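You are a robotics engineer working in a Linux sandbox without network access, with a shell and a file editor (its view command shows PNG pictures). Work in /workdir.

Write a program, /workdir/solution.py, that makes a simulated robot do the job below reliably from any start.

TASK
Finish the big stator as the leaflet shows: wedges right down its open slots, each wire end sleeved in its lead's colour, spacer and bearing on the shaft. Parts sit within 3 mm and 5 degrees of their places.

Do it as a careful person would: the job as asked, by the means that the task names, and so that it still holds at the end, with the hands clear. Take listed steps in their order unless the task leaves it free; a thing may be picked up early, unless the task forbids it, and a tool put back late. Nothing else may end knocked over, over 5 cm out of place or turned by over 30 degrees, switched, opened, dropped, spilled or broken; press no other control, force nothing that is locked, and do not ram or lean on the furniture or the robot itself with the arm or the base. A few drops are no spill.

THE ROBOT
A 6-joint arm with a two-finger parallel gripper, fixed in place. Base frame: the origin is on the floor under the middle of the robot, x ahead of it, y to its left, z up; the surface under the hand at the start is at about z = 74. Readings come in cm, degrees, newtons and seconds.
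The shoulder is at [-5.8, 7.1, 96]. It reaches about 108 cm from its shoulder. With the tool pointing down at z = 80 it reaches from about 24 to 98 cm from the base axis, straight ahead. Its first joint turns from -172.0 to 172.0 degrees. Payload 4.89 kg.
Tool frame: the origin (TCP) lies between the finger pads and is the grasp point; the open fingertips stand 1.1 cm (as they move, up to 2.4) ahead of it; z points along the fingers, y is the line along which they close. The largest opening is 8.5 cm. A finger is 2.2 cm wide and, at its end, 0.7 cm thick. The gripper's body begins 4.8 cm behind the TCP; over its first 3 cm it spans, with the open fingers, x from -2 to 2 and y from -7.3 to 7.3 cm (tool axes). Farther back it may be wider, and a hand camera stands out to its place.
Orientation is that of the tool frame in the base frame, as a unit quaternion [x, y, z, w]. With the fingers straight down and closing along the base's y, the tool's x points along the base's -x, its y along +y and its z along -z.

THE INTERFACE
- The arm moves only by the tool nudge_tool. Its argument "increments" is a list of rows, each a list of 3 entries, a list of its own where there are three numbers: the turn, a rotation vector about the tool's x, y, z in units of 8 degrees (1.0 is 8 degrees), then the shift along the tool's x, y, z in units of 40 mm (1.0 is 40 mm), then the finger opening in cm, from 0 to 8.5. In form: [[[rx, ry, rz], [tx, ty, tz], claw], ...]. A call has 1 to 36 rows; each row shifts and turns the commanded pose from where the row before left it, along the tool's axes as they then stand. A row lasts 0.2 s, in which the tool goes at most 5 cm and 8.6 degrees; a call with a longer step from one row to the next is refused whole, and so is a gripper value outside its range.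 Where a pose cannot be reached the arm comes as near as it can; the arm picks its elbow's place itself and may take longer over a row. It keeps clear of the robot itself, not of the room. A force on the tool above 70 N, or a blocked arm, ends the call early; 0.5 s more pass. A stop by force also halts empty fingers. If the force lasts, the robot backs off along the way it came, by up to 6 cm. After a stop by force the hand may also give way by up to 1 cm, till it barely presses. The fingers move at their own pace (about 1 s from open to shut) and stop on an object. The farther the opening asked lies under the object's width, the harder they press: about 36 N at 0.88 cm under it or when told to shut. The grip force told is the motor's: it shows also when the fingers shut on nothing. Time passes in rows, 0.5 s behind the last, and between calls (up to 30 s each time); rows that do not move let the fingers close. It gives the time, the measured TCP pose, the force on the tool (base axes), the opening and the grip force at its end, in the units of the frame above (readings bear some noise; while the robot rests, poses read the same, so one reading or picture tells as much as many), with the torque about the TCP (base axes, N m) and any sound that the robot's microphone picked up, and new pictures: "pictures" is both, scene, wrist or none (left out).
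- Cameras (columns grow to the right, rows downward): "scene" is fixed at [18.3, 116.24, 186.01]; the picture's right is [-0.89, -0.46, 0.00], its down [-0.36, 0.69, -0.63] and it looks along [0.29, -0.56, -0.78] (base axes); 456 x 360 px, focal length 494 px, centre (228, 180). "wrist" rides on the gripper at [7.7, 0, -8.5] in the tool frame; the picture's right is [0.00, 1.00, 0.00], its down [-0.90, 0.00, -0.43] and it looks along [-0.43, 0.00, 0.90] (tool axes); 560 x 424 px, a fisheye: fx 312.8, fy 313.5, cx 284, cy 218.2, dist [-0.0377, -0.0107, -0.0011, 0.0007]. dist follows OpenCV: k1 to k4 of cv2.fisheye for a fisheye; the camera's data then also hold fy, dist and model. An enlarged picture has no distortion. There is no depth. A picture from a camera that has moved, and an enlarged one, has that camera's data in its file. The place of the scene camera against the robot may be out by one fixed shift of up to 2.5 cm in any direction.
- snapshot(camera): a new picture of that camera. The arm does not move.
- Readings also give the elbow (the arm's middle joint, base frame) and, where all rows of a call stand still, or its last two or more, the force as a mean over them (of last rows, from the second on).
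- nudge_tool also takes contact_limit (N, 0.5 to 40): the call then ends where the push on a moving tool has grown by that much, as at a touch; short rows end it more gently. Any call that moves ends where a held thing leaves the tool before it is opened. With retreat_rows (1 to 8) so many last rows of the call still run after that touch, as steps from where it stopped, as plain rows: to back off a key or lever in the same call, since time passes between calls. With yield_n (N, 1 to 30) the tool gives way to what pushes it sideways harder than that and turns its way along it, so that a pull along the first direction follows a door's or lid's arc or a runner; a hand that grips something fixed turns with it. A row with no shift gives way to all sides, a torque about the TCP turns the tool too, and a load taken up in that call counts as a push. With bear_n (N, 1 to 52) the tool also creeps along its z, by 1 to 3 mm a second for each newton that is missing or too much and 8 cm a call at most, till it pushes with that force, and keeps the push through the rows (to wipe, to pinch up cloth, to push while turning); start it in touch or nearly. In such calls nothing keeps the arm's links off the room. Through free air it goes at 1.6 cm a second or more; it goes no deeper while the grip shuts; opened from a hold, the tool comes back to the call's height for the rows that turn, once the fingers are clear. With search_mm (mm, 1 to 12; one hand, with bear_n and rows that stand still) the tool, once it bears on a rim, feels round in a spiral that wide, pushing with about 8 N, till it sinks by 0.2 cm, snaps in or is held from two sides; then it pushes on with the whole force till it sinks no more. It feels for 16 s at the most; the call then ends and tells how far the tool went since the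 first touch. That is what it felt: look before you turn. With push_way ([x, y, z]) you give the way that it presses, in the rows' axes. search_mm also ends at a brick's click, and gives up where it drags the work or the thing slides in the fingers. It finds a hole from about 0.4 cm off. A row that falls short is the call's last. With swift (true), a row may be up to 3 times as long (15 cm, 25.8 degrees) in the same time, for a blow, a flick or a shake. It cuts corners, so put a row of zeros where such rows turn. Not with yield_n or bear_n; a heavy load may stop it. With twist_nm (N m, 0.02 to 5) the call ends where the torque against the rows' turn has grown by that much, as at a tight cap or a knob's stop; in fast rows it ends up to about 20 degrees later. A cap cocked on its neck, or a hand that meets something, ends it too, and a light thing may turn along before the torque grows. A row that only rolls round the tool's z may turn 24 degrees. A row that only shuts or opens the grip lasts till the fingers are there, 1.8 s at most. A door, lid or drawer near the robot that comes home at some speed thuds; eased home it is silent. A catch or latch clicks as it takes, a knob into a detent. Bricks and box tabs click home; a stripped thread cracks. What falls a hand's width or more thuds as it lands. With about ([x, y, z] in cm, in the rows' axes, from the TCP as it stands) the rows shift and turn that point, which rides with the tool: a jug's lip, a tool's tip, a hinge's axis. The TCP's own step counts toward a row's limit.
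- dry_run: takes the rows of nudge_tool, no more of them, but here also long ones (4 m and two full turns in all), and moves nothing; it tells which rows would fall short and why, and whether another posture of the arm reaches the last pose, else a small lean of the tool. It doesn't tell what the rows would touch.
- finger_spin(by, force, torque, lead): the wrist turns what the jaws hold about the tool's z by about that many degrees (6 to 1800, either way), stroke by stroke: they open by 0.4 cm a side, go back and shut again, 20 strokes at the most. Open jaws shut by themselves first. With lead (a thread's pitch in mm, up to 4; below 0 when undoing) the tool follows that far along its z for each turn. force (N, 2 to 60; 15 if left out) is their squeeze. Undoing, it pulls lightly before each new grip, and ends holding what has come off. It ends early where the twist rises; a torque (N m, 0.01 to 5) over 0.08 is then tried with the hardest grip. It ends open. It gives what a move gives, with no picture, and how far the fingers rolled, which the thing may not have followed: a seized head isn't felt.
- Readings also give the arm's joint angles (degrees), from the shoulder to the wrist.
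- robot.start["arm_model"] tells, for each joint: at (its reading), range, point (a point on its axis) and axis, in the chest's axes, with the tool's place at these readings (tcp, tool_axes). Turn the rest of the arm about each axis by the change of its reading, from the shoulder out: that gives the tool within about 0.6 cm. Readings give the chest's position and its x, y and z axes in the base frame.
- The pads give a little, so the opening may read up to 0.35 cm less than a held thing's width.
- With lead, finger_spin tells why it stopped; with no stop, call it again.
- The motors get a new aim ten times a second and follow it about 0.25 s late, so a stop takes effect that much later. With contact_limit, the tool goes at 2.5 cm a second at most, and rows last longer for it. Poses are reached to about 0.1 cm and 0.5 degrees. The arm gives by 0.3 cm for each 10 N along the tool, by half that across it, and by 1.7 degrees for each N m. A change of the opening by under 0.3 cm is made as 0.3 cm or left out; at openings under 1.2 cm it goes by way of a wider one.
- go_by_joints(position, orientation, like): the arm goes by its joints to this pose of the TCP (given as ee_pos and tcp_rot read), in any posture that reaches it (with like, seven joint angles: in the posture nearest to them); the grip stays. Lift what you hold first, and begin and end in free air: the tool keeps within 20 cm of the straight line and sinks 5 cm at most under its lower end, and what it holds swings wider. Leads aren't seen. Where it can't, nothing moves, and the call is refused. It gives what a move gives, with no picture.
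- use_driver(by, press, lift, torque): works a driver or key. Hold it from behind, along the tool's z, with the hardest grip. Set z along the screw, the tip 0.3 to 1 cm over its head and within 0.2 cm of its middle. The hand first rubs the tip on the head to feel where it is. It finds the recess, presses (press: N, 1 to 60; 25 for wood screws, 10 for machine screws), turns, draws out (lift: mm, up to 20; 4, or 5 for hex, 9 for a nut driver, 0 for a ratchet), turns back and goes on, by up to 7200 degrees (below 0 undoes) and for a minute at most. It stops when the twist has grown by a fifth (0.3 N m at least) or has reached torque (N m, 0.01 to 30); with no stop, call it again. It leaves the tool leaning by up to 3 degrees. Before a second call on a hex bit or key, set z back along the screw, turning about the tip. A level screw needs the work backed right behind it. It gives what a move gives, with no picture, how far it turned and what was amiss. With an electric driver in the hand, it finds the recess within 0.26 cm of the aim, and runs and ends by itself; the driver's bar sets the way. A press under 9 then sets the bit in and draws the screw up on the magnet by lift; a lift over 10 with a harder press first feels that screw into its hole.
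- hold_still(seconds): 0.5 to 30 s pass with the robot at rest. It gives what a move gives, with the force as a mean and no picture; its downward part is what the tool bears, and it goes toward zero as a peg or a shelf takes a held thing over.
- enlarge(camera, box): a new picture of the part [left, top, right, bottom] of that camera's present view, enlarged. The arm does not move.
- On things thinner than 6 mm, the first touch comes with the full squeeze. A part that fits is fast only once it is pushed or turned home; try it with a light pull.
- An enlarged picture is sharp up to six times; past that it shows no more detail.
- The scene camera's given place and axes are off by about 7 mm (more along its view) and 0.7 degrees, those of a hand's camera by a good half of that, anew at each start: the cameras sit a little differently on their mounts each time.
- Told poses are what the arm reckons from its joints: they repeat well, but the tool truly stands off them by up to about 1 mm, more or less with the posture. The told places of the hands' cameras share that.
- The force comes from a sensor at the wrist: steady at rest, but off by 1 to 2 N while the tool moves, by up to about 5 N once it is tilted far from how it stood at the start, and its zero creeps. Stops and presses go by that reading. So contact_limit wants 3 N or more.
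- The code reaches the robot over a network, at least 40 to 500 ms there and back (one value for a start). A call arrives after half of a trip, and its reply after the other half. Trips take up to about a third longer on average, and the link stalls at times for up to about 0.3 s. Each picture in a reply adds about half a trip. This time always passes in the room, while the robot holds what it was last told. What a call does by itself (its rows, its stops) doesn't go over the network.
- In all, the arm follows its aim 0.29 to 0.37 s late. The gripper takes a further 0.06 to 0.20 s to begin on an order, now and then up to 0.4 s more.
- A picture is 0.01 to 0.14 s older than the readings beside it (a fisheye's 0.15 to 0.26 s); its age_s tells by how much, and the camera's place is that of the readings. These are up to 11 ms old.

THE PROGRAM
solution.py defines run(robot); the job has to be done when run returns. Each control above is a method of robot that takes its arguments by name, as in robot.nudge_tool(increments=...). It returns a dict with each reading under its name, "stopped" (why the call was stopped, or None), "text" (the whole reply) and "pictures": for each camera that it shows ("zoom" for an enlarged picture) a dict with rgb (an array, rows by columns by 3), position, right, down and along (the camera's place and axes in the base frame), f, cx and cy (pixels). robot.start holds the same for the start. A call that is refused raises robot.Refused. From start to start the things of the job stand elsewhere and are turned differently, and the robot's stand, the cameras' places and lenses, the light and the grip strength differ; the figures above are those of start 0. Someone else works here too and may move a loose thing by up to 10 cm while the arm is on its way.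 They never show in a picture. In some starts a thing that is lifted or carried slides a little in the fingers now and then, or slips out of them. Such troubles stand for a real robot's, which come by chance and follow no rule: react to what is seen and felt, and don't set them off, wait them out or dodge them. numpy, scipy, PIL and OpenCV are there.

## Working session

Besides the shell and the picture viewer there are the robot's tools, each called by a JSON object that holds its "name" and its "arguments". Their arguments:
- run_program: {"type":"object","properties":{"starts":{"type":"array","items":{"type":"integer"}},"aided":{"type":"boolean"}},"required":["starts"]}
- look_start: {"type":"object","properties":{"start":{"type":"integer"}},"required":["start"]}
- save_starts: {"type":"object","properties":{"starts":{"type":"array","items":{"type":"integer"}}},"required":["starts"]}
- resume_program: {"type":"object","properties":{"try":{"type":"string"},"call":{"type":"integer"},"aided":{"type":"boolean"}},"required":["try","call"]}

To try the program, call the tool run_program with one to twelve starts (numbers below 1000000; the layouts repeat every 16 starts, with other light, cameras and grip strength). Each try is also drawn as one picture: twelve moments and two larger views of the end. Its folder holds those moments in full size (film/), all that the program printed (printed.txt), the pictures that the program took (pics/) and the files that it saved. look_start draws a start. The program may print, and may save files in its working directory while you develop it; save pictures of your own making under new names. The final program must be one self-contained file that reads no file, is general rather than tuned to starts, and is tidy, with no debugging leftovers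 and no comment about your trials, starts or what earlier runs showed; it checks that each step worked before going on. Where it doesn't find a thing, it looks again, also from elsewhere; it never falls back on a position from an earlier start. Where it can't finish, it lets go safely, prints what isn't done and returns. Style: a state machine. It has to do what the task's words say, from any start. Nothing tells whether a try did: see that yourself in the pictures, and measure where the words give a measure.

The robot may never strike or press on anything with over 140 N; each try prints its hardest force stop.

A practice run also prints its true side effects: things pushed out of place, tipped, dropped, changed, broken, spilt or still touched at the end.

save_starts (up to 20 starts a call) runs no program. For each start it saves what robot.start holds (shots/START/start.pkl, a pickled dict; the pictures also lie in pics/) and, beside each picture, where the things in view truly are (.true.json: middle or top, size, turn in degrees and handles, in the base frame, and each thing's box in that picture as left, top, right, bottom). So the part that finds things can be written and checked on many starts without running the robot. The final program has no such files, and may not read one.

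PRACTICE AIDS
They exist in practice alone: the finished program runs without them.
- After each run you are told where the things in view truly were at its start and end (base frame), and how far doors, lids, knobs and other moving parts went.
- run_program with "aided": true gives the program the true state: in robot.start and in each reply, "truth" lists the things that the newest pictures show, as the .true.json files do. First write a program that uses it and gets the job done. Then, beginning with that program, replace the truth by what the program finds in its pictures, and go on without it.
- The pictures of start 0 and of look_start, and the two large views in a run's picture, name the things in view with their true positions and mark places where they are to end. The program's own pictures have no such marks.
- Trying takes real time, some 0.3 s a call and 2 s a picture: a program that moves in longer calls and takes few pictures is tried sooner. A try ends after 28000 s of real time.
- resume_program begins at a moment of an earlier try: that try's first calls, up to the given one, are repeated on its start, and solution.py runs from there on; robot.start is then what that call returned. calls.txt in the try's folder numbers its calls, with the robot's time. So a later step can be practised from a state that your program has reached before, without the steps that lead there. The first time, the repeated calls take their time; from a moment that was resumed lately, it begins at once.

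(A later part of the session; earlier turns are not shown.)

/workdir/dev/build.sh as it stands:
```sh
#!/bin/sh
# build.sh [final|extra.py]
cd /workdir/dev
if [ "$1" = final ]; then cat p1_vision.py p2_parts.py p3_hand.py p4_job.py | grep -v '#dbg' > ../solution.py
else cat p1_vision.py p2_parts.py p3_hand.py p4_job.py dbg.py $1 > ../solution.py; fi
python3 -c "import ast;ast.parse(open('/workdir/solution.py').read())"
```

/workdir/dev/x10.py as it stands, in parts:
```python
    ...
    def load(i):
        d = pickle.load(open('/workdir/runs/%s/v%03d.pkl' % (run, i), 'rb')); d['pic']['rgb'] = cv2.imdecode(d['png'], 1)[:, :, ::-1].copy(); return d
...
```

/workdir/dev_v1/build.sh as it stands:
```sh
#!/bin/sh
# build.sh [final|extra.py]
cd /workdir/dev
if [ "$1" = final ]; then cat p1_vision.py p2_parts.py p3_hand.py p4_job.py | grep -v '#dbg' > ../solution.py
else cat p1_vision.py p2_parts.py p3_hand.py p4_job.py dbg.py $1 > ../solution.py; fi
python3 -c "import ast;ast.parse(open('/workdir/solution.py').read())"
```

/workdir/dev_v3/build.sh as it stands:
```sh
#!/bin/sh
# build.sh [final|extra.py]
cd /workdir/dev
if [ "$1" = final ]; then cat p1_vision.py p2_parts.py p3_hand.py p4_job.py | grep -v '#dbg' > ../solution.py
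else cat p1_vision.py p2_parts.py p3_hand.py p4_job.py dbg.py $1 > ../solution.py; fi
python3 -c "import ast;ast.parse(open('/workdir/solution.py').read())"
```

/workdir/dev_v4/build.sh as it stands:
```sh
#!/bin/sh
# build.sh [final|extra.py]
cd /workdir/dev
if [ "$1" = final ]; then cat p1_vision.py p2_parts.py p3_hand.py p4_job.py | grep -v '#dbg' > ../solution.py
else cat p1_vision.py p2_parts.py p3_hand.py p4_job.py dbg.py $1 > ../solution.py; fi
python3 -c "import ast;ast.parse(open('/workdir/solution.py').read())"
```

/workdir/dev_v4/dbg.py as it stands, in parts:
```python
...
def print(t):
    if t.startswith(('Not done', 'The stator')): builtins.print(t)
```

{"name": "run_program", "arguments": {"starts": [108,111,127,142,114]}}

```text
start 108: the program ran to its end; ended at 1400 s after 770 calls; force stops 0; side effects: none; picture: runs/040_start108/film.png
truly, at the start (base frame, cm): slot wedge middle [60.4, 56.5, 76.2], turned -107.0 degrees; slot wedge middle [58.9, 68.3, 76.2], turned -107.0 degrees; slot wedge middle [57.8, 64.9, 76.2], turned -107.0 degrees; slot wedge middle [56.7, 61.5, 76.2], turned -107.0 degrees; slot wedge middle [55.6, 58.0, 76.2], turned -107.0 degrees; slot wedge middle [63.6, 66.8, 76.2], turned -107.0 degrees; slot wedge middle [62.6, 63.4, 76.2], turned -107.0 degrees; slot wedge middle [61.5, 60.0, 76.2], turned -107.0 degrees; red sleeve middle [68.1, 20.5, 77.3], turned -84.0 degrees; blue sleeve middle [68.9, 12.9, 77.3], turned -84.0 degrees; yellow sleeve middle [67.7, 24.2, 77.3], turned -84.0 degrees; black sleeve middle [68.5, 16.7, 77.3], turned -84.0 degrees; brass spacer middle [80.6, 30.1, 74.5], turned 166.0 degrees; sealed bearing middle [79.4, 19.4, 74.6], turned 41.0 degrees;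 big unfinished stator middle [69.5, 36.5, 82.1], turned -90.0 degrees; sleeve peg block middle [68.3, 18.6, 75.5], turned -84.0 degrees
truly, at the end (base frame, cm): slot wedge middle [62.9, 36.5, 79.9], turned 0.0 degrees; slot wedge middle [63.8, 33.2, 79.9], turned -150.0 degrees; slot wedge middle [66.2, 30.8, 79.9], turned -120.0 degrees; slot wedge middle [72.8, 42.2, 79.9], turned -120.0 degrees; slot wedge middle [69.5, 43.1, 79.9], turned -90.0 degrees; slot wedge middle [63.8, 39.8, 79.9], turned -30.0 degrees; red sleeve middle [68.4, 40.6, 82.9], turned 83.0 degrees; blue sleeve middle [65.6, 38.2, 82.9], turned -115.0 degrees; yellow sleeve middle [65.7, 34.7, 82.9], turned 93.0 degrees; black sleeve middle [68.4, 32.3, 82.9], turned -16.0 degrees; brass spacer middle [69.5, 36.5, 82.2], turned -134.0 degrees; sealed bearing middle [69.5, 36.5, 83.4], turned 46.0 degrees; big unfinished stator middle [69.5, 36.5, 82.1], turned -90.0 degrees; sleeve peg block middle [68.3, 18.6, 75.5], turned -84.0 degrees; slotted wedge block middle [59.6, 62.4, 74.8], turned -107.0 degrees; stator leaflet middle [96.8, 30.7, 87.3], turned -94.0 degrees
The stator is finished.

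start 111: the program ran to its end; ended at 1116 s after 590 calls; force stops 0; side effects: none; picture: runs/040_start111/film.png
truly, at the start (base frame, cm): slot wedge middle [62.3, 58.4, 76.2], turned -66.0 degrees; slot wedge middle [53.3, 66.2, 76.2], turned -66.0 degrees; slot wedge middle [54.8, 62.9, 76.2], turned -66.0 degrees; slot wedge middle [56.2, 59.6, 76.2], turned -66.0 degrees; slot wedge middle [57.7, 56.4, 76.2], turned -66.0 degrees; slot wedge middle [57.9, 68.3, 76.2], turned -66.0 degrees; slot wedge middle [59.3, 65.0, 76.2], turned -66.0 degrees; slot wedge middle [60.8, 61.7, 76.2], turned -66.0 degrees; yellow sleeve middle [48.1, 30.9, 77.3], turned -93.0 degrees; brass spacer middle [57.2, 23.2, 74.5], turned 120.0 degrees; sealed bearing middle [80.5, 18.0, 74.6], turned -155.0 degrees; sleeve peg block middle [47.8, 25.2, 75.5], turned -93.0 degrees; big unfinished stator middle [64.5, 41.5, 82.1], turned -90.0 degrees
truly, at the end (base frame, cm): slot wedge middle [58.8, 44.8, 79.9], turned -30.0 degrees; slot wedge middle [67.8, 47.2, 79.9], turned -120.0 degrees; slot wedge middle [57.9, 41.5, 79.9], turned 0.0 degrees; slot wedge middle [61.2, 35.8, 79.9], turned -120.0 degrees; slot wedge middle [58.8, 38.2, 79.9], turned -150.0 degrees; red sleeve middle [63.4, 45.6, 82.9], turned -165.0 degrees; blue sleeve middle [60.6, 43.3, 82.9], turned -115.0 degrees; yellow sleeve middle [60.6, 39.7, 82.9], turned -65.0 degrees; black sleeve middle [63.3, 37.4, 82.9], turned -14.0 degrees; sealed bearing middle [64.5, 41.5, 83.4], turned 115.0 degrees; big unfinished stator middle [64.5, 41.5, 82.1], turned -90.0 degrees; sleeve peg block middle [47.8, 25.2, 75.5], turned -93.0 degrees; slotted wedge block middle [57.8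, 62.3, 74.8], turned -66.0 degrees; stator leaflet middle [88.1, 47.0, 87.3], turned -102.0 degrees
The stator is finished.

start 127: the program ran to its end; ended at 1319 s after 632 calls; force stops 0; side effects: none; picture: runs/040_start127/film.png
truly, at the start (base frame, cm): brass spacer middle [57.2, 23.2, 74.5], turned 120.0 degrees; sealed bearing middle [80.5, 18.0, 74.6], turned -155.0 degrees
truly, at the end (base frame, cm): slot wedge middle [61.2, 35.8, 79.9], turned -120.0 degrees; slot wedge middle [57.9, 41.5, 79.9], turned 0.0 degrees; slot wedge middle [58.8, 38.2, 79.9], turned -150.0 degrees; slot wedge middle [67.8, 47.2, 79.9], turned -120.0 degrees; red sleeve middle [63.4, 45.6, 82.9], turned -166.0 degrees; blue sleeve middle [60.6, 43.3, 82.9], turned -115.0 degrees; yellow sleeve middle [60.7, 39.7, 82.9], turned -65.0 degrees; black sleeve middle [63.4, 37.4, 82.9], turned -15.0 degrees; sealed bearing middle [64.5, 41.5, 83.4], turned 145.0 degrees; big unfinished stator middle [64.5, 41.5, 82.1], turned -90.0 degrees; sleeve peg block middle [47.8, 25.2, 75.5], turned -93.0 degrees; slotted wedge block middle [57.8, 62.3, 74.8], turned -66.0 degrees; stator leaflet middle [88.1, 47.0, 87.3], turned -102.0 degrees
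The stator is finished.

start 142: the program ran to its end; ended at 1274 s after 637 calls; force stops 0; side effects: none; picture: runs/040_start142/film.png
truly, at the start (base frame, cm): slot wedge middle [58.9, 56.8, 76.2], turned -122.0 degrees; slot wedge middle [60.4, 68.6, 76.2], turned -122.0 degrees; slot wedge middle [58.5, 65.6, 76.2], turned -122.0 degrees; slot wedge middle [56.6, 62.5, 76.2], turned -122.0 degrees; slot wedge middle [54.7, 59.5, 76.2], turned -122.0 degrees; slot wedge middle [64.6, 66.0, 76.2], turned -122.0 degrees; slot wedge middle [62.7, 62.9, 76.2], turned -122.0 degrees; slot wedge middle [60.8, 59.9, 76.2], turned -122.0 degrees; red sleeve middle [56.6, 19.6, 77.3], turned -59.0 degrees; yellow sleeve middle [54.7, 22.9, 77.3], turned -59.0 degrees; black sleeve middle [58.5, 16.4, 77.3], turned -59.0 degrees; brass spacer middle [72.0, 25.5, 74.5], turned -25.0 degrees; sealed bearing middle [73.8, 12.1, 74.6], turned 102.0 degrees
truly, at the end (base frame, cm): slot wedge middle [57.9, 36.5, 79.9], turned 0.0 degrees; slot wedge middle [58.8, 39.8, 79.9], turned -30.0 degrees; slot wedge middle [58.8, 33.2, 79.9], turned -150.0 degrees; slot wedge middle [61.2, 30.8, 79.9], turned -120.0 degrees; slot wedge middle [67.8, 42.3, 79.9], turned -120.0 degrees; red sleeve middle [63.4, 40.6, 82.9], turned -52.0 degrees; blue sleeve middle [60.7, 38.3, 82.9], turned -115.0 degrees; yellow sleeve middle [60.6, 34.8, 82.9], turned -65.0 degrees; black sleeve middle [63.4, 32.4, 82.9], turned -15.0 degrees; sealed bearing middle [64.5, 36.5, 83.4], turned 13.0 degrees; big unfinished stator middle [64.5, 36.5, 82.1], turned -90.0 degrees; sleeve peg block middle [57.6, 18.0, 75.5], turned -59.0 degrees; slotted wedge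 block middle [59.6, 62.7, 74.8], turned -122.0 degrees; stator leaflet middle [90.3, 41.4, 87.3], turned -92.0 degrees
The stator is finished.

start 114: the program ran to its end; ended at 1601 s after 839 calls; force stops 0; side effects: none; picture: runs/040_start114/film.png
truly, at the start (base frame, cm): slot wedge middle [76.3, 52.7, 76.2], turned -70.0 degrees; slot wedge middle [67.8, 61.1, 76.2], turned -70.0 degrees; slot wedge middle [69.1, 57.7, 76.2], turned -70.0 degrees; slot wedge middle [70.3, 54.4, 76.2], turned -70.0 degrees; slot wedge middle [71.6, 51.0, 76.2], turned -70.0 degrees; slot wedge middle [72.5, 62.8, 76.2], turned -70.0 degrees; slot wedge middle [73.8, 59.5, 76.2], turned -70.0 degrees; slot wedge middle [75.0, 56.1, 76.2], turned -70.0 degrees; red sleeve middle [55.3, 13.7, 77.3], turned -125.0 degrees; blue sleeve middle [51.0, 7.4, 77.3], turned -125.0 degrees; yellow sleeve middle [57.4, 16.8, 77.3], turned -125.0 degrees; black sleeve middle [53.1, 10.6, 77.3], turned -125.0 degrees; brass spacer middle [78.3, 11.3, 74.5], turned 62.0 degrees; sealed bearing middle [67.8, 2.0, 74.6], turned 14.0 degrees; sleeve peg block middle [54.2, 12.1, 75.5], turned -125.0 degrees
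truly, at the end (base frame, cm): slot wedge middle [66.2, 25.8, 79.9], turned 60.0 degrees; slot wedge middle [63.8, 34.8, 79.9], turned -30.0 degrees; slot wedge middle [69.5, 38.1, 79.9], turned -90.0 degrees; slot wedge middle [72.8, 37.3, 79.9], turned -120.0 degrees; slot wedge middle [62.9, 31.6, 79.9], turned 0.0 degrees; slot wedge middle [63.8, 28.2, 79.9], turned -150.0 degrees; red sleeve middle [68.4, 35.6, 82.9], turned 128.0 degrees; blue sleeve middle [65.6, 33.4, 82.9], turned -68.0 degrees; yellow sleeve middle [65.6, 29.7, 82.9], turned -65.0 degrees; black sleeve middle [68.3, 27.4, 82.9], turned -85.0 degrees; sealed bearing middle [69.5, 31.5, 83.4], turned 24.0 degrees; big unfinished stator middle [69.5, 31.5, 82.1], turned -90.0 degrees; sleeve peg block middle [54.2, 12.1, 75.5], turned -125.0 degrees; slotted wedge block middle [72.0, 56.9, 74.8], turned -70.0 degrees; stator leaflet middle [95.6, 24.8, 87.3], turned -91.0 degrees
The stator is finished.
```

```bash
cd /workdir; for r in runs/040_*; do echo == $r; grep -E "RETRY|slots|leads|SLID|missed" $r/log.txt | cut -c1-150 | head -12; done; python3 dev/margins.py 'runs/040_*' | cut -c1-220 | head -40
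```

```text
== runs/040_start108
  slots [ 0.06 -0.25  0.06  0.04  1.16  1.2   1.21  1.47  1.33  1.36  1.3   1.16]
  slots [ 0.06  0.06  1.18  1.18  1.22  1.46  1.32  1.36  1.3   1.15  0.06 -0.26]
  leads [ 8.42 19.54  4.69]
RETRY it slipped out
RETRY it slipped out
RETRY it slipped out
== runs/040_start111
  slots [ 0.    0.01  1.12  0.88  0.95  1.08  1.13  1.11  1.07  1.12 -0.16 -0.12]
  slots [ 0.01  0.01  1.15  0.89  0.93  1.08  1.17  1.07  1.05  1.1  -0.16 -0.11]
  leads [ 2.2  12.09  3.69]
== runs/040_start114
  slots [ 0.    0.1   1.15  1.09  1.12  1.41  1.32  1.32  1.28  1.14  0.03 -0.14]
  slots [ 0.01  0.1   1.15  1.09  1.11  1.42  1.32  1.32  1.29  1.12  0.03 -0.12]
  leads [ 7.74 27.47  4.43]
RETRY it slipped out
RETRY it isn't in the fingers
  missed (0, 0)
RETRY it slipped out
RETRY it slipped out
== runs/040_start127
  slots [ 0.05  0.09  1.14  1.02  1.07  1.2   1.24  1.23  1.13  1.14 -0.1  -0.13]
  slots [ 0.07  0.09  1.15  1.03  1.05  1.17  1.24  1.19  1.11  1.12 -0.09 -0.1 ]
  leads [ 8.47 20.73  4.48]
RETRY it isn't in the fingers
== runs/040_start142
  slots [ 0.07  0.1   1.33  1.21  1.1   1.26  1.38  1.24  1.19  1.22 -0.01 -0.13]
  slots [ 0.09  0.11  1.33  1.13  1.03  1.27  1.37  1.19  1.19  1.21 -0.01 -0.07]
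  leads [ 9.39 19.11  4.65]
RETRY it isn't where it was
RETRY it slipped out
RETRY it slipped out
bearing held pick         6 [0.76 0.76 0.8  0.86 0.86]
bearing left              5 [0.04 0.04 0.09 0.25 0.26]
bearing part              6 [0.82 0.82 0.83 0.9  0.9 ]
bearing peak              5 [16.   16.31 22.4  28.75 29.1 ]
bearing proud             5 [-0.03 -0.03 -0.02  0.01  0.01]
bearing push              5 [20.6  20.98 26.5  34.26 34.6 ]
cal med                  10 [0.16 0.16 0.27 0.28 0.28]
cal sway                 10 [0.03 0.03 0.06 0.1  0.1 ]
leads                     5 [0.73 0.84 4.43 4.69 4.69]
sleeve check             20 [0.04 0.04 0.1  0.24 0.26]
sleeve held gather        4 [0.64 0.64 0.68 0.72 0.72]
sleeve held pick         22 [0.48 0.48 0.64 0.76 0.77]
sleeve left              20 [0.07 0.07 0.09 0.29 0.29]
sleeve part              22 [0.48 0.51 0.78 0.86 0.86]
spacer check              5 [0.04 0.04 0.09 0.17 0.17]
spacer held pick          5 [0.46 0.46 0.48 0.55 0.55]
spacer left               5 [0.03 0.03 0.05 0.08 0.08]
spacer part               6 [0.02 0.09 0.71 0.81 0.82]
stand empty             206 [0.04 0.07 0.16 0.39 0.47]
stand full              262 [0.48 0.52 0.72 0.94 0.95]
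wedge held gather         1 [0.71 0.71 0.71 0.71 0.71]
wedge held pick          40 [0.39 0.41 0.54 0.75 0.78]
wedge left               40 [-0.07 -0.07 -0.01  0.04  0.04]
wedge part               41 [0.32 0.6  0.76 0.84 0.84]
wedge peak               40 [ 5.7   6.01 10.9  32.44 34.7 ]
wedge proud              40 [-0.11 -0.11 -0.07 -0.05 -0.05]
wedge push               40 [10.3  10.38 16.25 24.76 27.1 ]
```

View /workdir/runs/040_start108/film.png

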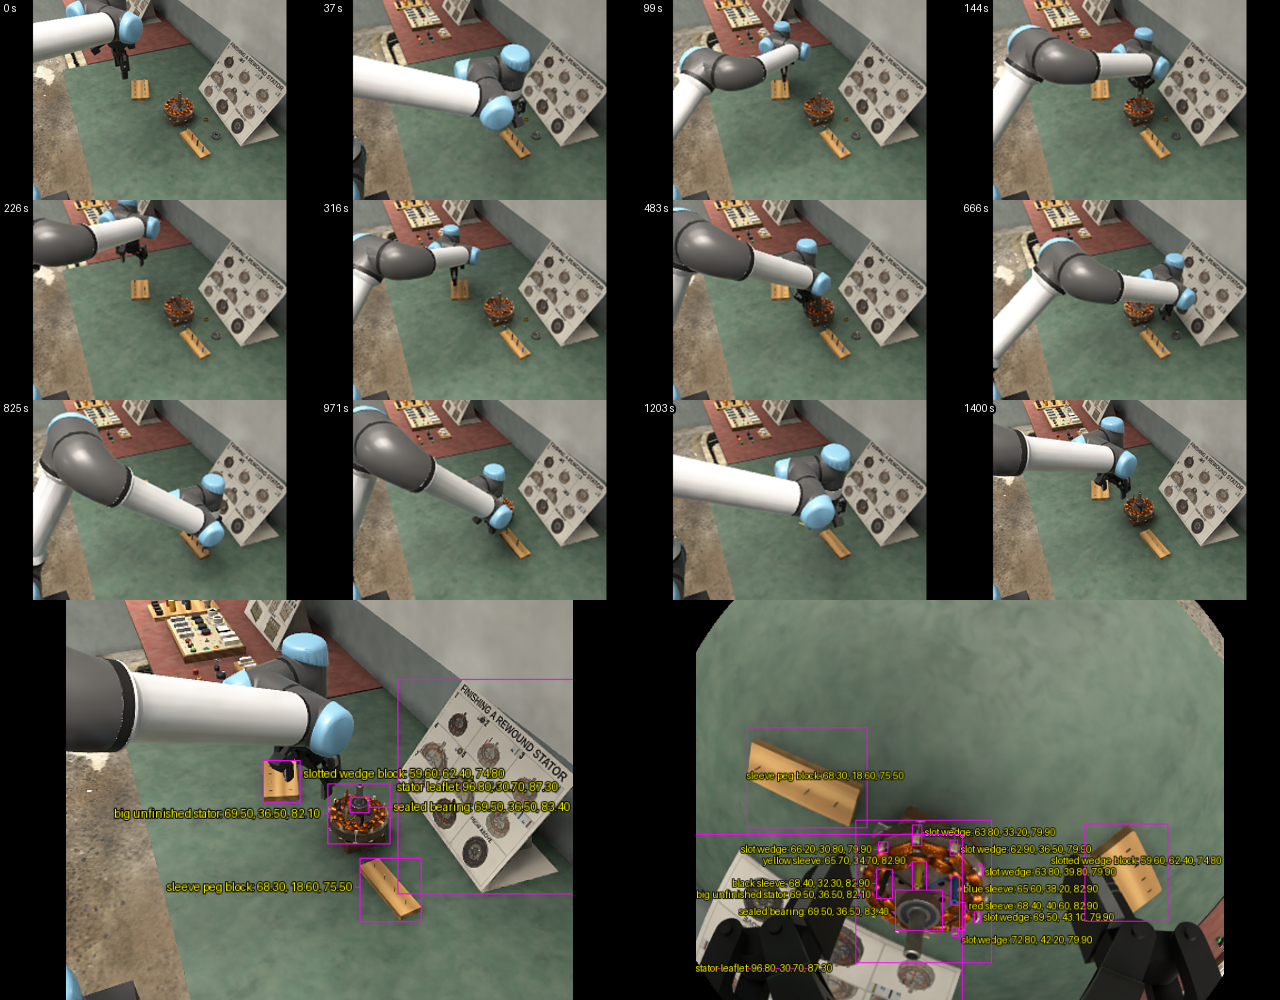

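```bash
cd /workdir; for r in runs/040_*; do echo == $r; grep -E "stands" $r/log.txt | python3 -c "
import sys,re
for l in sys.stdin:
    v=[float(x) for x in re.findall(r'[\d.]+',l)]
    if any(.38<x<.55 for x in v): print(l.strip())" | head -9; done; for s in 127 114; do echo == $s; grep -vE "^     [.#]|press|settle" runs/040_start$s/log.txt | grep -B9 -A6 "isn't in the fingers" | cut -c1-170; done
```

```text
== runs/040_start108
== runs/040_start111
stands [0.83 0.65 0.7  0.72 0.69 0.58 0.53 0.54]
stands [0.39 0.67 0.65 0.67 0.7  0.52 0.55 0.56]
stands [0.36 0.66 0.65 0.64 0.21 0.54 0.51 0.59]
stands [0.38 0.37 0.64 0.65 0.25 0.53 0.53 0.57]
stands [0.4  0.38 0.68 0.08 0.22 0.55 0.5  0.53]
stands [0.39 0.38 0.16 0.08 0.25 0.51 0.47 0.58]
stands [0.36 0.3  0.14 0.07 0.21 0.52 0.48 0.08]
stands [0.39 0.39 0.15 0.08 0.24 0.24 0.51 0.09]
== runs/040_start114
== runs/040_start127
== runs/040_start142
stands [0.17 0.09 0.69 0.65 0.7  0.68 0.61 0.53]
stands [0.17 0.13 0.12 0.67 0.13 0.14 0.63 0.53]
stands [0.19 0.09 0.12 0.17 0.14 0.16 0.17 0.53]
== 127
STATE choose wedge at 210 degrees
STATE find wedge at 240 degrees
  find wedge block 1.00
  fit wedge block [57.89 62.12 73.98] 24.01 0.80
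  fit wedge block [57.81 62.23 73.98] 24.13 0.75
  stands [0.58 0.34 0.21 0.1  0.57 0.24 0.2  0.11]
STATE pick wedge at 240 degrees
  grasp [0.   0.   4.56] 0 0 1.60 merit 1.48
  part [57.42 56.17 74.58] [-0.32 -0.11  0.  ] 0.32 24.13 0
RETRY it isn't in the fingers
STATE recover wedge at 240 degrees
STATE straighten wedge at 240 degrees
  grasp [0.   0.   4.56] 0 0 4.00 merit 1.37
STATE choose wedge at 240 degrees
STATE find wedge at 240 degrees
  find wedge block 1.00
== 114
  find bearing 0.46 [67.56  2.03 75.32]
  fit 6.82 [56.95 33.1  74.24] [-0.43 -0.9  -0.02]
  fit 6.82 [56.94 33.1  74.23] [-0.41 -0.91 -0.  ]
  fit 1.95 [31.23 68.81 90.03] [ 0.07 -0.21  0.98]
  stray 6.82 [56.95 33.1  74.24] [-0.43 -0.9  -0.02] 2.34 6.82
  grasp [2.41 0.   2.14] 0 60.00 1.80 merit 0.28
STATE gather wedge at 240 degrees
  lies [-1.05 -0.36  0.  ] 3.49 0.36
  touched -0.01 0.70
RETRY it isn't in the fingers
STATE recover wedge at 240 degrees
STATE choose wedge at 240 degrees
STATE find wedge at 240 degrees
  find wedge block 0.99
  fit wedge block [71.89 56.86 74.02] 20.36 1.00
  fit wedge block [71.87 56.88 74.02] 20.33 0.91
```

```bash
cd /workdir; sh dev/build.sh final; cp solution.py dev/final_v5d.py; awk 'length>120' solution.py | wc -l; grep -nE "dbg|log\(|pickle|open\(" solution.py | grep -v "np.log" | head; python3 -m pyflakes solution.py 2>&1 | head -5
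```

```text
0
python3.13: No module named pyflakes
```

{"name": "run_program", "arguments": {"starts": [300,301,302,303,304,305,306,307,308,309,310,311]}}

```text
start 300: the program ran to its end; ended at 1105 s after 585 calls; force stops 0; side effects: none; picture: runs/041_start300/film.png
truly, at the start (base frame, cm): slot wedge middle [58.9, 68.3, 76.2], turned -107.0 degrees; slot wedge middle [57.8, 64.9, 76.2], turned -107.0 degrees; slot wedge middle [55.6, 58.0, 76.2], turned -107.0 degrees; slot wedge middle [63.6, 66.8, 76.2], turned -107.0 degrees; slot wedge middle [62.6, 63.4, 76.2], turned -107.0 degrees; slot wedge middle [61.5, 60.0, 76.2], turned -107.0 degrees; brass spacer middle [80.6, 30.1, 74.5], turned 166.0 degrees; sealed bearing middle [79.4, 19.4, 74.6], turned 41.0 degrees
truly, at the end (base frame, cm): slot wedge middle [63.8, 33.2, 79.9], turned -150.0 degrees; slot wedge middle [66.2, 30.8, 79.9], turned -120.0 degrees; slot wedge middle [62.9, 36.5, 79.9], turned 0.0 degrees; slot wedge middle [72.8, 42.2, 79.9], turned -120.0 degrees; slot wedge middle [69.5, 43.1, 79.9], turned -90.0 degrees; red sleeve middle [68.3, 40.6, 82.9], turned -165.0 degrees; blue sleeve middle [65.6, 38.3, 82.9], turned -115.0 degrees; yellow sleeve middle [65.7, 34.7, 82.9], turned -65.0 degrees; black sleeve middle [68.3, 32.4, 82.9], turned -15.0 degrees; sealed bearing middle [69.5, 36.5, 83.4], turned 45.0 degrees; big unfinished stator middle [69.5, 36.5, 82.1], turned -90.0 degrees; sleeve peg block middle [68.3, 18.6, 75.5], turned -84.0 degrees; slotted wedge block middle [59.6, 62.4, 74.8], turned -107.0 degrees; stator leaflet middle [96.8, 30.7, 87.3], turned -94.0 degrees
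The stator is finished.

start 301: the program ran to its end; ended at 1019 s after 575 calls; force stops 0; side effects: none; picture: runs/041_start301/film.png
truly, at the start (base frame, cm): red sleeve middle [62.4, 22.3, 77.3], turned -94.0 degrees; black sleeve middle [62.1, 18.5, 77.3], turned -94.0 degrees; brass spacer middle [68.2, 32.4, 74.5], turned -82.0 degrees; sealed bearing middle [74.8, 23.2, 74.6], turned 21.0 degrees
truly, at the end (base frame, cm): slot wedge middle [58.8, 43.2, 79.9], turned -150.0 degrees; slot wedge middle [57.9, 46.5, 79.9], turned 0.0 degrees; slot wedge middle [64.5, 53.1, 79.9], turned -90.0 degrees; slot wedge middle [67.8, 52.2, 79.9], turned -120.0 degrees; slot wedge middle [58.8, 49.8, 79.9], turned -30.0 degrees; slot wedge middle [61.2, 40.8, 79.9], turned -120.0 degrees; red sleeve middle [63.4, 50.7, 82.9], turned -165.0 degrees; blue sleeve middle [60.6, 48.3, 82.9], turned -115.0 degrees; yellow sleeve middle [60.6, 44.8, 82.9], turned -65.0 degrees; black sleeve middle [63.4, 42.3, 82.9], turned -15.0 degrees; sealed bearing middle [64.5, 46.5, 83.4], turned 15.0 degrees; big unfinished stator middle [64.5, 46.5, 82.1], turned -90.0 degrees; sleeve peg block middle [62.3, 20.4, 75.5], turned -94.0 degrees; slotted wedge block middle [62.3, 69.4, 74.8], turned -56.0 degrees; stator leaflet middle [87.4, 52.5, 87.3], turned -80.0 degrees
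The stator is finished.

start 302: the program ran to its end; ended at 1747 s after 763 calls; force stops 0; side effects: none; picture: runs/041_start302/film.png
truly, at the start (base frame, cm): slot wedge middle [58.9, 56.8, 76.2], turned -122.0 degrees; slot wedge middle [60.4, 68.6, 76.2], turned -122.0 degrees; slot wedge middle [58.5, 65.6, 76.2], turned -122.0 degrees; slot wedge middle [56.6, 62.5, 76.2], turned -122.0 degrees; slot wedge middle [54.7, 59.5, 76.2], turned -122.0 degrees; slot wedge middle [64.6, 66.0, 76.2], turned -122.0 degrees; slot wedge middle [62.7, 62.9, 76.2], turned -122.0 degrees; slot wedge middle [60.8, 59.9, 76.2], turned -122.0 degrees; red sleeve middle [56.6, 19.6, 77.3], turned -59.0 degrees; blue sleeve middle [60.5, 13.1, 77.3], turned -59.0 degrees; yellow sleeve middle [54.7, 22.9, 77.3], turned -59.0 degrees; black sleeve middle [58.5, 16.4, 77.3], turned -59.0 degrees; brass spacer middle [72.0, 25.5, 74.5], turned -25.0 degrees; sealed bearing middle [73.8, 12.1, 74.6], turned 102.0 degrees; sleeve peg block middle [57.6, 18.0, 75.5], turned -59.0 degrees
truly, at the end (base frame, cm): slot wedge middle [58.8, 39.8, 79.9], turned -30.0 degrees; slot wedge middle [57.9, 36.5, 79.9], turned 0.0 degrees; slot wedge middle [58.8, 33.2, 79.9], turned -150.0 degrees; slot wedge middle [61.2, 30.8, 79.9], turned 60.0 degrees; slot wedge middle [64.5, 43.2, 79.9], turned -90.0 degrees; slot wedge middle [67.8, 42.3, 79.9], turned -120.0 degrees; red sleeve middle [63.4, 40.7, 82.9], turned -164.0 degrees; blue sleeve middle [60.6, 38.2, 82.9], turned -115.0 degrees; yellow sleeve middle [60.7, 34.7, 82.9], turned -64.0 degrees; black sleeve middle [63.4, 32.5, 82.9], turned -15.0 degrees; sealed bearing middle [64.5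, 36.5, 83.4], turned 103.0 degrees; big unfinished stator middle [64.5, 36.5, 82.1], turned -90.0 degrees; sleeve peg block middle [57.6, 18.0, 75.5], turned -59.0 degrees; slotted wedge block middle [59.6, 62.7, 74.8], turned -122.0 degrees; stator leaflet middle [90.3, 41.4, 87.3], turned -92.0 degrees
survey: the views of the stator don't agree
wedge at 270 degrees: it slipped out
wedge at 240 degrees: it slipped out
The stator is finished.

start 303: the program ran to its end; ended at 1016 s after 571 calls; force stops 0; side effects: none; picture: runs/041_start303/film.png
truly, at the start (base frame, cm): slot wedge middle [62.3, 58.4, 76.2], turned -66.0 degrees; slot wedge middle [53.3, 66.2, 76.2], turned -66.0 degrees; slot wedge middle [54.8, 62.9, 76.2], turned -66.0 degrees; slot wedge middle [56.2, 59.6, 76.2], turned -66.0 degrees; slot wedge middle [57.7, 56.4, 76.2], turned -66.0 degrees; slot wedge middle [57.9, 68.3, 76.2], turned -66.0 degrees; slot wedge middle [59.3, 65.0, 76.2], turned -66.0 degrees; slot wedge middle [60.8, 61.7, 76.2], turned -66.0 degrees; yellow sleeve middle [48.1, 30.9, 77.3], turned -93.0 degrees; black sleeve middle [47.7, 23.3, 77.3], turned -93.0 degrees; brass spacer middle [57.2, 23.2, 74.5], turned 120.0 degrees; sealed bearing middle [80.5, 18.0, 74.6], turned -155.0 degrees; sleeve peg block middle [47.8, 25.2, 75.5], turned -93.0 degrees; big unfinished stator middle [64.5, 41.5, 82.1], turned -90.0 degrees
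truly, at the end (base frame, cm): slot wedge middle [61.2, 35.8, 79.9], turned -120.0 degrees; slot wedge middle [64.5, 48.1, 79.9], turned -90.0 degrees; slot wedge middle [57.9, 41.5, 79.9], turned 0.0 degrees; slot wedge middle [67.8, 47.2, 79.9], turned -120.0 degrees; slot wedge middle [58.8, 38.2, 79.9], turned -150.0 degrees; red sleeve middle [63.4, 45.6, 82.9], turned -165.0 degrees; blue sleeve middle [60.7, 43.3, 82.9], turned -115.0 degrees; yellow sleeve middle [60.6, 39.7, 82.9], turned -66.0 degrees; black sleeve middle [63.3, 37.4, 82.9], turned -16.0 degrees; sealed bearing middle [64.5, 41.5, 83.4], turned 145.0 degrees; big unfinished stator middle [64.5, 41.5, 82.1], turned -90.0 degrees; sleeve peg block middle [47.8, 25.2, 75.5], turned -93.0 degrees; slotted wedge block middle [57.8, 62.3, 74.8], turned -66.0 degrees; stator leaflet middle [88.1, 47.0, 87.3], turned -102.0 degrees
spacer: it isn't where it was
The stator is finished.

start 304: the program ran to its end; ended at 1112 s after 574 calls; force stops 0; side effects: none; picture: runs/041_start304/film.png
truly, at the start (base frame, cm): red sleeve middle [60.9, 31.6, 77.3], turned -89.0 degrees; blue sleeve middle [61.0, 24.0, 77.3], turned -89.0 degrees; yellow sleeve middle [60.9, 35.4, 77.3], turned -89.0 degrees; black sleeve middle [61.0, 27.8, 77.3], turned -89.0 degrees; brass spacer middle [77.8, 39.5, 74.5], turned 85.0 degrees; sealed bearing middle [69.8, 28.7, 74.6], turned 85.0 degrees
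truly, at the end (base frame, cm): slot wedge middle [61.2, 40.8, 79.9], turned -120.0 degrees; slot wedge middle [67.8, 52.3, 79.9], turned -120.0 degrees; slot wedge middle [57.9, 46.5, 79.9], turned 0.0 degrees; slot wedge middle [58.8, 43.2, 79.9], turned -150.0 degrees; red sleeve middle [63.3, 50.6, 82.9], turned -166.0 degrees; blue sleeve middle [60.6, 48.3, 82.9], turned -115.0 degrees; yellow sleeve middle [60.6, 44.7, 82.9], turned -65.0 degrees; black sleeve middle [63.5, 42.4, 82.9], turned -15.0 degrees; sealed bearing middle [64.5, 46.5, 83.4], turned 75.0 degrees; big unfinished stator middle [64.5, 46.5, 82.1], turned -90.0 degrees; sleeve peg block middle [60.9, 29.7, 75.5], turned -89.0 degrees; slotted wedge block middle [56.3, 67.6, 74.8], turned -93.0 degrees; stator leaflet middle [91.6, 38.8, 87.3], turned -90.0 degrees
The stator is finished.

start 305: the program ran to its end; ended at 1016 s after 567 calls; force stops 0; side effects: none; picture: runs/041_start305/film.png
truly, at the start (base frame, cm): red sleeve middle [66.9, 3.4, 77.3], turned -96.0 degrees; blue sleeve middle [66.1, -4.2, 77.3], turned -96.0 degrees; yellow sleeve middle [67.3, 7.2, 77.3], turned -96.0 degrees; black sleeve middle [66.5, -0.4, 77.3], turned -96.0 degrees; brass spacer middle [84.3, 16.0, 74.5], turned 133.0 degrees; sealed bearing middle [77.3, 2.2, 74.6], turned -106.0 degrees; big unfinished stator middle [74.5, 26.5, 82.1], turned -90.0 degrees; sleeve peg block middle [66.7, 1.5, 75.5], turned -96.0 degrees; slotted wedge block middle [75.6, 46.0, 74.8], turned -100.0 degrees
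truly, at the end (base frame, cm): slot wedge middle [67.9, 26.5, 79.9], turned 0.0 degrees; slot wedge middle [71.2, 20.8, 79.9], turned -120.0 degrees; slot wedge middle [68.8, 23.2, 79.9], turned -150.0 degrees; slot wedge middle [68.8, 29.8, 79.9], turned -30.0 degrees; red sleeve middle [73.3, 30.6, 82.9], turned -165.0 degrees; blue sleeve middle [70.6, 28.4, 82.9], turned -115.0 degrees; yellow sleeve middle [70.7, 24.7, 82.9], turned -65.0 degrees; black sleeve middle [73.4, 22.3, 82.9], turned -15.0 degrees; sealed bearing middle [74.5, 26.5, 83.4], turned -97.0 degrees; big unfinished stator middle [74.5, 26.5, 82.1], turned -90.0 degrees; sleeve peg block middle [66.7, 1.5, 75.5], turned -96.0 degrees; slotted wedge block middle [75.6, 46.0, 74.8], turned -100.0 degrees; stator leaflet middle [101.1, 34.1, 87.3], turned -88.0 degrees
The stator is finished.

start 306: the program ran to its end; ended at 1026 s after 574 calls; force stops 0; side effects: none; picture: runs/041_start306/film.png
truly, at the start (base frame, cm): slot wedge middle [67.8, 61.1, 76.2], turned -70.0 degrees; slot wedge middle [69.1, 57.7, 76.2], turned -70.0 degrees; slot wedge middle [70.3, 54.3, 76.2], turned -70.0 degrees; slot wedge middle [71.6, 51.0, 76.2], turned -70.0 degrees; slot wedge middle [72.5, 62.8, 76.2], turned -70.0 degrees; slot wedge middle [73.8, 59.4, 76.2], turned -70.0 degrees; slot wedge middle [75.0, 56.1, 76.2], turned -70.0 degrees; blue sleeve middle [51.0, 7.4, 77.3], turned -125.0 degrees; brass spacer middle [78.3, 11.3, 74.5], turned 62.0 degrees; sealed bearing middle [67.8, 2.0, 74.6], turned 14.0 degrees; sleeve peg block middle [54.2, 12.1, 75.5], turned -125.0 degrees; big unfinished stator middle [69.5, 31.5, 82.1], turned -90.0 degrees
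truly, at the end (base frame, cm): slot wedge middle [66.2, 25.8, 79.9], turned -120.0 degrees; slot wedge middle [63.8, 34.8, 79.9], turned -30.0 degrees; slot wedge middle [72.8, 37.2, 79.9], turned -120.0 degrees; slot wedge middle [63.8, 28.2, 79.9], turned -150.0 degrees; slot wedge middle [62.9, 31.5, 79.9], turned 0.0 degrees; red sleeve middle [68.4, 35.7, 82.9], turned -165.0 degrees; blue sleeve middle [65.6, 33.3, 82.9], turned -115.0 degrees; yellow sleeve middle [65.6, 29.7, 82.9], turned -64.0 degrees; black sleeve middle [68.4, 27.3, 82.9], turned -14.0 degrees; sealed bearing middle [69.5, 31.5, 83.4], turned 22.0 degrees; big unfinished stator middle [69.5, 31.5, 82.1], turned -90.0 degrees; sleeve peg block middle [54.2, 12.2, 75.5], turned -125.0 degrees; slotted wedge block middle [72.1, 56.9, 74.8], turned -70.0 degrees; stator leaflet middle [95.6, 24.7, 87.3], turned -91.0 degrees
The stator is finished.

start 307: the program ran to its end; ended at 1402 s after 702 calls; force stops 0; side effects: none; picture: runs/041_start307/film.png
truly, at the start (base frame, cm): slot wedge middle [58.6, 51.2, 76.2], turned -107.0 degrees; slot wedge middle [57.0, 63.0, 76.2], turned -107.0 degrees; slot wedge middle [56.0, 59.6, 76.2], turned -107.0 degrees; slot wedge middle [54.9, 56.1, 76.2], turned -107.0 degrees; slot wedge middle [53.8, 52.7, 76.2], turned -107.0 degrees; slot wedge middle [61.8, 61.5, 76.2], turned -107.0 degrees; slot wedge middle [60.7, 58.1, 76.2], turned -107.0 degrees; slot wedge middle [59.7, 54.6, 76.2], turned -107.0 degrees; brass spacer middle [72.8, 4.8, 74.5], turned -86.0 degrees; sealed bearing middle [68.4, 14.8, 74.6], turned -49.0 degrees; sleeve peg block middle [49.1, 12.0, 75.5], turned -114.0 degrees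; big unfinished stator middle [64.5, 31.5, 82.1], turned -90.0 degrees
truly, at the end (base frame, cm): slot wedge middle [58.8, 28.2, 79.9], turned -150.0 degrees; slot wedge middle [61.2, 25.8, 79.9], turned -120.0 degrees; slot wedge middle [57.9, 31.5, 79.9], turned 0.0 degrees; slot wedge middle [58.8, 34.8, 79.9], turned -30.0 degrees; slot wedge middle [67.8, 37.3, 79.9], turned -120.0 degrees; slot wedge middle [64.5, 38.1, 79.9], turned -90.0 degrees; red sleeve middle [63.4, 35.6, 82.9], turned 20.0 degrees; blue sleeve middle [60.7, 33.4, 82.9], turned 142.0 degrees; yellow sleeve middle [60.6, 29.8, 82.9], turned -66.0 degrees; black sleeve middle [63.3, 27.4, 82.9], turned 7.0 degrees; sealed bearing middle [64.5, 31.5, 83.4], turned -44.0 degrees; big unfinished stator middle [64.5, 31.5, 82.1], turned -90.0 degrees; sleeve peg block middle [49.1, 12.0, 75.5], turned -114.0 degrees; slotted wedge block middle [57.8, 57.1, 74.8], turned -107.0 degrees; stator leaflet middle [88.8, 41.2, 87.3], turned -94.0 degrees
blue sleeve: it slipped out
red sleeve: it slipped out
black sleeve: it slipped out
The stator is finished.

start 308: the program ran to its end; ended at 1233 s after 701 calls; force stops 0; side effects: none; picture: runs/041_start308/film.png
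truly, at the start (base frame, cm): red sleeve middle [52.5, 11.3, 77.3], turned -53.0 degrees; blue sleeve middle [57.1, 5.3, 77.3], turned -53.0 degrees; yellow sleeve middle [50.3, 14.4, 77.3], turned -53.0 degrees; black sleeve middle [54.8, 8.3, 77.3], turned -53.0 degrees; brass spacer middle [76.1, 5.5, 74.5], turned -130.0 degrees; sealed bearing middle [70.9, -2.8, 74.6], turned 136.0 degrees; big unfinished stator middle [64.5, 31.5, 82.1], turned -90.0 degrees; slotted wedge block middle [63.3, 52.4, 74.8], turned -68.0 degrees
truly, at the end (base frame, cm): slot wedge middle [58.8, 28.2, 79.9], turned -150.0 degrees; slot wedge middle [57.9, 31.5, 79.9], turned 0.0 degrees; slot wedge middle [67.8, 37.2, 79.9], turned -120.0 degrees; slot wedge middle [61.2, 25.8, 79.9], turned -120.0 degrees; red sleeve middle [63.4, 35.6, 82.9], turned -165.0 degrees; blue sleeve middle [60.7, 33.3, 82.9], turned -115.0 degrees; yellow sleeve middle [60.7, 29.7, 82.9], turned -65.0 degrees; black sleeve middle [63.4, 27.4, 82.9], turned -15.0 degrees; sealed bearing middle [64.5, 31.5, 83.4], turned 128.0 degrees; big unfinished stator middle [64.5, 31.5, 82.1], turned -90.0 degrees; sleeve peg block middle [53.7, 9.8, 75.5], turned -53.0 degrees; slotted wedge block middle [63.3, 52.4, 74.8], turned -68.0 degrees; stator leaflet middle [84.8, 35.1, 87.3], turned -92.0 degrees
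wedge at 270 degrees: it slipped out
bearing: it slipped out
yellow sleeve: it slipped out
The stator is finished.

start 309: the program ran to its end; ended at 1409 s after 750 calls; force stops 0; side effects: none; picture: runs/041_start309/film.png
truly, at the start (base frame, cm): slot wedge middle [57.9, 51.2, 76.2], turned -96.0 degrees; slot wedge middle [54.1, 62.5, 76.2], turned -96.0 degrees; slot wedge middle [53.7, 58.9, 76.2], turned -96.0 degrees; slot wedge middle [53.3, 55.3, 76.2], turned -96.0 degrees; slot wedge middle [52.9, 51.8, 76.2], turned -96.0 degrees; slot wedge middle [59.1, 61.9, 76.2], turned -96.0 degrees; slot wedge middle [58.7, 58.4, 76.2], turned -96.0 degrees; slot wedge middle [58.3, 54.8, 76.2], turned -96.0 degrees; red sleeve middle [62.8, 6.2, 77.3], turned -69.0 degrees; blue sleeve middle [65.5, -0.9, 77.3], turned -69.0 degrees; yellow sleeve middle [61.4, 9.8, 77.3], turned -69.0 degrees; black sleeve middle [64.1, 2.7, 77.3], turned -69.0 degrees; brass spacer middle [74.6, 20.7, 74.5], turned -13.0 degrees; sealed bearing middle [74.1, -1.3, 74.6], turned 70.0 degrees; big unfinished stator middle [69.5, 31.5, 82.1], turned -90.0 degrees; sleeve peg block middle [63.5, 4.4, 75.5], turned -69.0 degrees
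truly, at the end (base frame, cm): slot wedge middle [62.9, 31.5, 79.9], turned 0.0 degrees; slot wedge middle [63.8, 28.2, 79.9], turned -150.0 degrees; slot wedge middle [66.2, 25.8, 79.9], turned -120.0 degrees; red sleeve middle [68.4, 35.7, 82.9], turned -7.0 degrees; blue sleeve middle [65.6, 33.3, 82.9], turned -149.0 degrees; yellow sleeve middle [65.7, 29.7, 82.9], turned -65.0 degrees; black sleeve middle [68.4, 27.4, 82.9], turned -16.0 degrees; sealed bearing middle [69.5, 31.5, 83.4], turned 77.0 degrees; big unfinished stator middle [69.5, 31.5, 82.1], turned -90.0 degrees; sleeve peg block middle [63.5, 4.4, 75.5], turned -69.0 degrees; slotted wedge block middle [56.0, 56.7, 74.8], turned -96.0 degrees; stator leaflet middle [94.7, 19.1, 87.3], turned -82.0 degrees
wedge at 240 degrees: it slipped out
bearing: it slipped out
bearing: it isn't where it was
red sleeve: it slipped out
red sleeve: it slipped out
The stator is finished.

start 310: the program ran to its end; ended at 1805 s after 816 calls; force stops 0; side effects: none; picture: runs/041_start310/film.png
truly, at the start (base frame, cm): slot wedge middle [62.2, 61.5, 76.2], turned -82.0 degrees; slot wedge middle [55.7, 71.5, 76.2], turned -82.0 degrees; slot wedge middle [56.2, 67.9, 76.2], turned -82.0 degrees; slot wedge middle [56.7, 64.3, 76.2], turned -82.0 degrees; slot wedge middle [57.2, 60.8, 76.2], turned -82.0 degrees; slot wedge middle [60.6, 72.2, 76.2], turned -82.0 degrees; slot wedge middle [61.2, 68.6, 76.2], turned -82.0 degrees; slot wedge middle [61.7, 65.1, 76.2], turned -82.0 degrees; red sleeve middle [66.1, 26.3, 77.3], turned -100.0 degrees; blue sleeve middle [64.8, 18.8, 77.3], turned -100.0 degrees; yellow sleeve middle [66.8, 30.0, 77.3], turned -100.0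 degrees; black sleeve middle [65.5, 22.5, 77.3], turned -100.0 degrees; brass spacer middle [79.8, 34.9, 74.5], turned -22.0 degrees; sealed bearing middle [77.4, 16.2, 74.6], turned -85.0 degrees
truly, at the end (base frame, cm): slot wedge middle [62.9, 46.5, 79.9], turned 0.0 degrees; slot wedge middle [63.8, 43.2, 79.9], turned -150.0 degrees; slot wedge middle [66.2, 40.8, 79.9], turned -120.0 degrees; slot wedge middle [72.8, 52.2, 79.9], turned -120.0 degrees; red sleeve middle [68.4, 50.7, 82.9], turned -170.0 degrees; blue sleeve middle [65.6, 48.3, 82.9], turned 42.0 degrees; yellow sleeve middle [65.7, 44.6, 82.9], turned -65.0 degrees; black sleeve middle [68.5, 42.4, 82.9], turned -15.0 degrees; sealed bearing middle [69.5, 46.5, 83.4], turned -76.0 degrees; big unfinished stator middle [69.5, 46.5, 82.1], turned -90.0 degrees; sleeve peg block middle [65.8, 24.4, 75.5], turned -100.0 degrees; slotted wedge block middle [58.9, 66.5, 74.8], turned -82.0 degrees; stator leaflet middle [96.2, 39.9, 87.3], turned -90.0 degrees
wedge at 150 degrees: it slipped out
wedge at 180 degrees: it slipped out
bearing: it slipped out
bearing: it sits badly in the fingers
blue sleeve: it slipped out
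red sleeve: it slipped out
The stator is finished.

start 311: the program ran to its end; ended at 1089 s after 560 calls; force stops 0; side effects: none; picture: runs/041_start311/film.png
truly, at the start (base frame, cm): slot wedge middle [69.9, 66.1, 76.2], turned -101.0 degrees; slot wedge middle [69.2, 62.6, 76.2], turned -101.0 degrees; slot wedge middle [68.5, 59.1, 76.2], turned -101.0 degrees; slot wedge middle [67.8, 55.6, 76.2], turned -101.0 degrees; slot wedge middle [74.8, 65.2, 76.2], turned -101.0 degrees; slot wedge middle [74.1, 61.6, 76.2], turned -101.0 degrees; slot wedge middle [73.4, 58.1, 76.2], turned -101.0 degrees; red sleeve middle [64.0, 22.9, 77.3], turned -106.0 degrees; blue sleeve middle [61.9, 15.6, 77.3], turned -106.0 degrees; yellow sleeve middle [65.1, 26.6, 77.3], turned -106.0 degrees; black sleeve middle [63.0, 19.3, 77.3], turned -106.0 degrees; brass spacer middle [75.2, 25.0, 74.5], turned 30.0 degrees; sealed bearing middle [82.3, 11.3, 74.6], turned -156.0 degrees; sleeve peg block middle [63.5, 21.1, 75.5], turned -106.0 degrees
truly, at the end (base frame, cm): slot wedge middle [66.2, 35.8, 79.9], turned -120.0 degrees; slot wedge middle [63.8, 38.2, 79.9], turned -150.0 degrees; slot wedge middle [62.9, 41.6, 79.9], turned 0.0 degrees; slot wedge middle [72.8, 47.3, 79.9], turned -120.0 degrees; red sleeve middle [68.4, 45.7, 82.9], turned -165.0 degrees; blue sleeve middle [65.6, 43.3, 82.9], turned -115.0 degrees; yellow sleeve middle [65.6, 39.7, 82.9], turned -65.0 degrees; black sleeve middle [68.3, 37.4, 82.9], turned -15.0 degrees; sealed bearing middle [69.5, 41.6, 83.4], turned 165.0 degrees; big unfinished stator middle [69.5, 41.5, 82.1], turned -90.0 degrees; sleeve peg block middle [63.5, 21.1, 75.5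], turned -106.0 degrees; slotted wedge block middle [71.3, 60.4, 74.8], turned -101.0 degrees; stator leaflet middle [94.4, 38.5, 87.3], turned -94.0 degrees
The stator is finished.
```

```bash
cd /workdir; cmp solution.py dev/final_v5d.py && echo same; cat dev/x10.py; tail -3 runs/041_start309/calls.txt; for r in runs/041_*; do tail -1 $r/calls.txt | cut -c1-60; done; python3 -c "
import json;T=json.load(open('shots/114/pics/000_wrist.true.json'));print(str(T)[:700])"
```

```text
same

# ---- harness: resume a job from a saved run
def revive(robot, run, n):
    robot = _Proxy(robot)
    robot.start['pictures'] = {k: robot.snapshot(camera=k)['pictures'][k] for k in ('wrist', 'scene')}
    def load(i):
        d = pickle.load(open('/workdir/runs/%s/v%03d.pkl' % (run, i), 'rb')); d['pic']['rgb'] = cv2.imdecode(d['png'], 1)[:, :, ::-1].copy(); return d
    d = load(n); j = Job(robot); j.hand.mount = d['mount']; j.stator = Pose(*d['ctx']['stator'])
    j.table = Table(j.stator, View(load(2)['pic'], d['mount']))
    j.stations = [j.hand.viewpoint(j.stator([x, y, -CORE_HEIGHT]), 38, j.stator.yaw + yaw, lean) for x, y, yaw, lean in j.SIGHTS]
    j.befores = [View(load(i)['pic'], d['mount']) for i in range(7, 18)]
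    j.tasks = [Task(f"wedge at {a} degrees", WEDGE, a) for a in SLOT_ORDER]
    k = [t.name for t in j.tasks].index(d['ctx']['task'])
    for t in j.tasks[:k]:
        j.task = t; j.mouth = j.mouth_on(j.stator); j.tick_off()
    j.tasks = j.tasks[:k + 1]; j.task = j.tasks[k]; j.hand.opening = 0
    return j, d
def run(robot):
    j, d = revive(robot, RUN, N)
    j.pocket = Pose(*d['ctx']['part']) if d['ctx']['part'] else None
    j.table.standing[WEDGE_BLOCK][:] = False
    j.survey = j.recover
    j.run()
RUN, N = '030_start18', 61
748 1407.4 s nudge_tool
749 1408.3 s nudge_tool
750 1408.4 s snapshot
585 1105.0 s snapshot
575 1018.8 s snapshot
763 1746.2 s snapshot
571 1016.2 s snapshot
574 1111.5 s snapshot
567 1016.2 s snapshot
574 1026.2 s snapshot
702 1401.6 s snapshot
701 1232.9 s snapshot
750 1408.4 s snapshot
816 1804.5 s snapshot
560 1089.2 s snapshot
{'time_s': 0.0, 'things': [{'name': 'slot wedge', 'centre': [76.3, 52.7, 76.2], 'size': [0.3, 0.6, 3.2], 'yaw': -70.0, 'tilt': 0, 'foot_top_z': [74.6, 77.8], 'box': [543, 228, 549, 235]}, {'name': 'slot wedge', 'centre': [67.8, 61.1, 76.2], 'size': [0.3, 0.6, 3.2], 'yaw': -70.0, 'tilt': 0, 'foot_top_z': [74.6, 77.8], 'box': [569, 196, 576, 202]}, {'name': 'slot wedge', 'centre': [69.1, 57.7, 76.2], 'size': [0.3, 0.6, 3.2], 'yaw': -70.0, 'tilt': 0, 'foot_top_z': [74.6, 77.8], 'box': [562, 200, 568, 206]}, {'name': 'slot wedge', 'centre': [70.3, 54.4, 76.2], 'size': [0.3, 0.6, 3.2], 'yaw': -70.0, 'tilt': 0, 'foot_top_z': [74.6, 77.8], 'box': [553, 205, 560, 211]}, {'name': 'slot wedge', 'centr
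```

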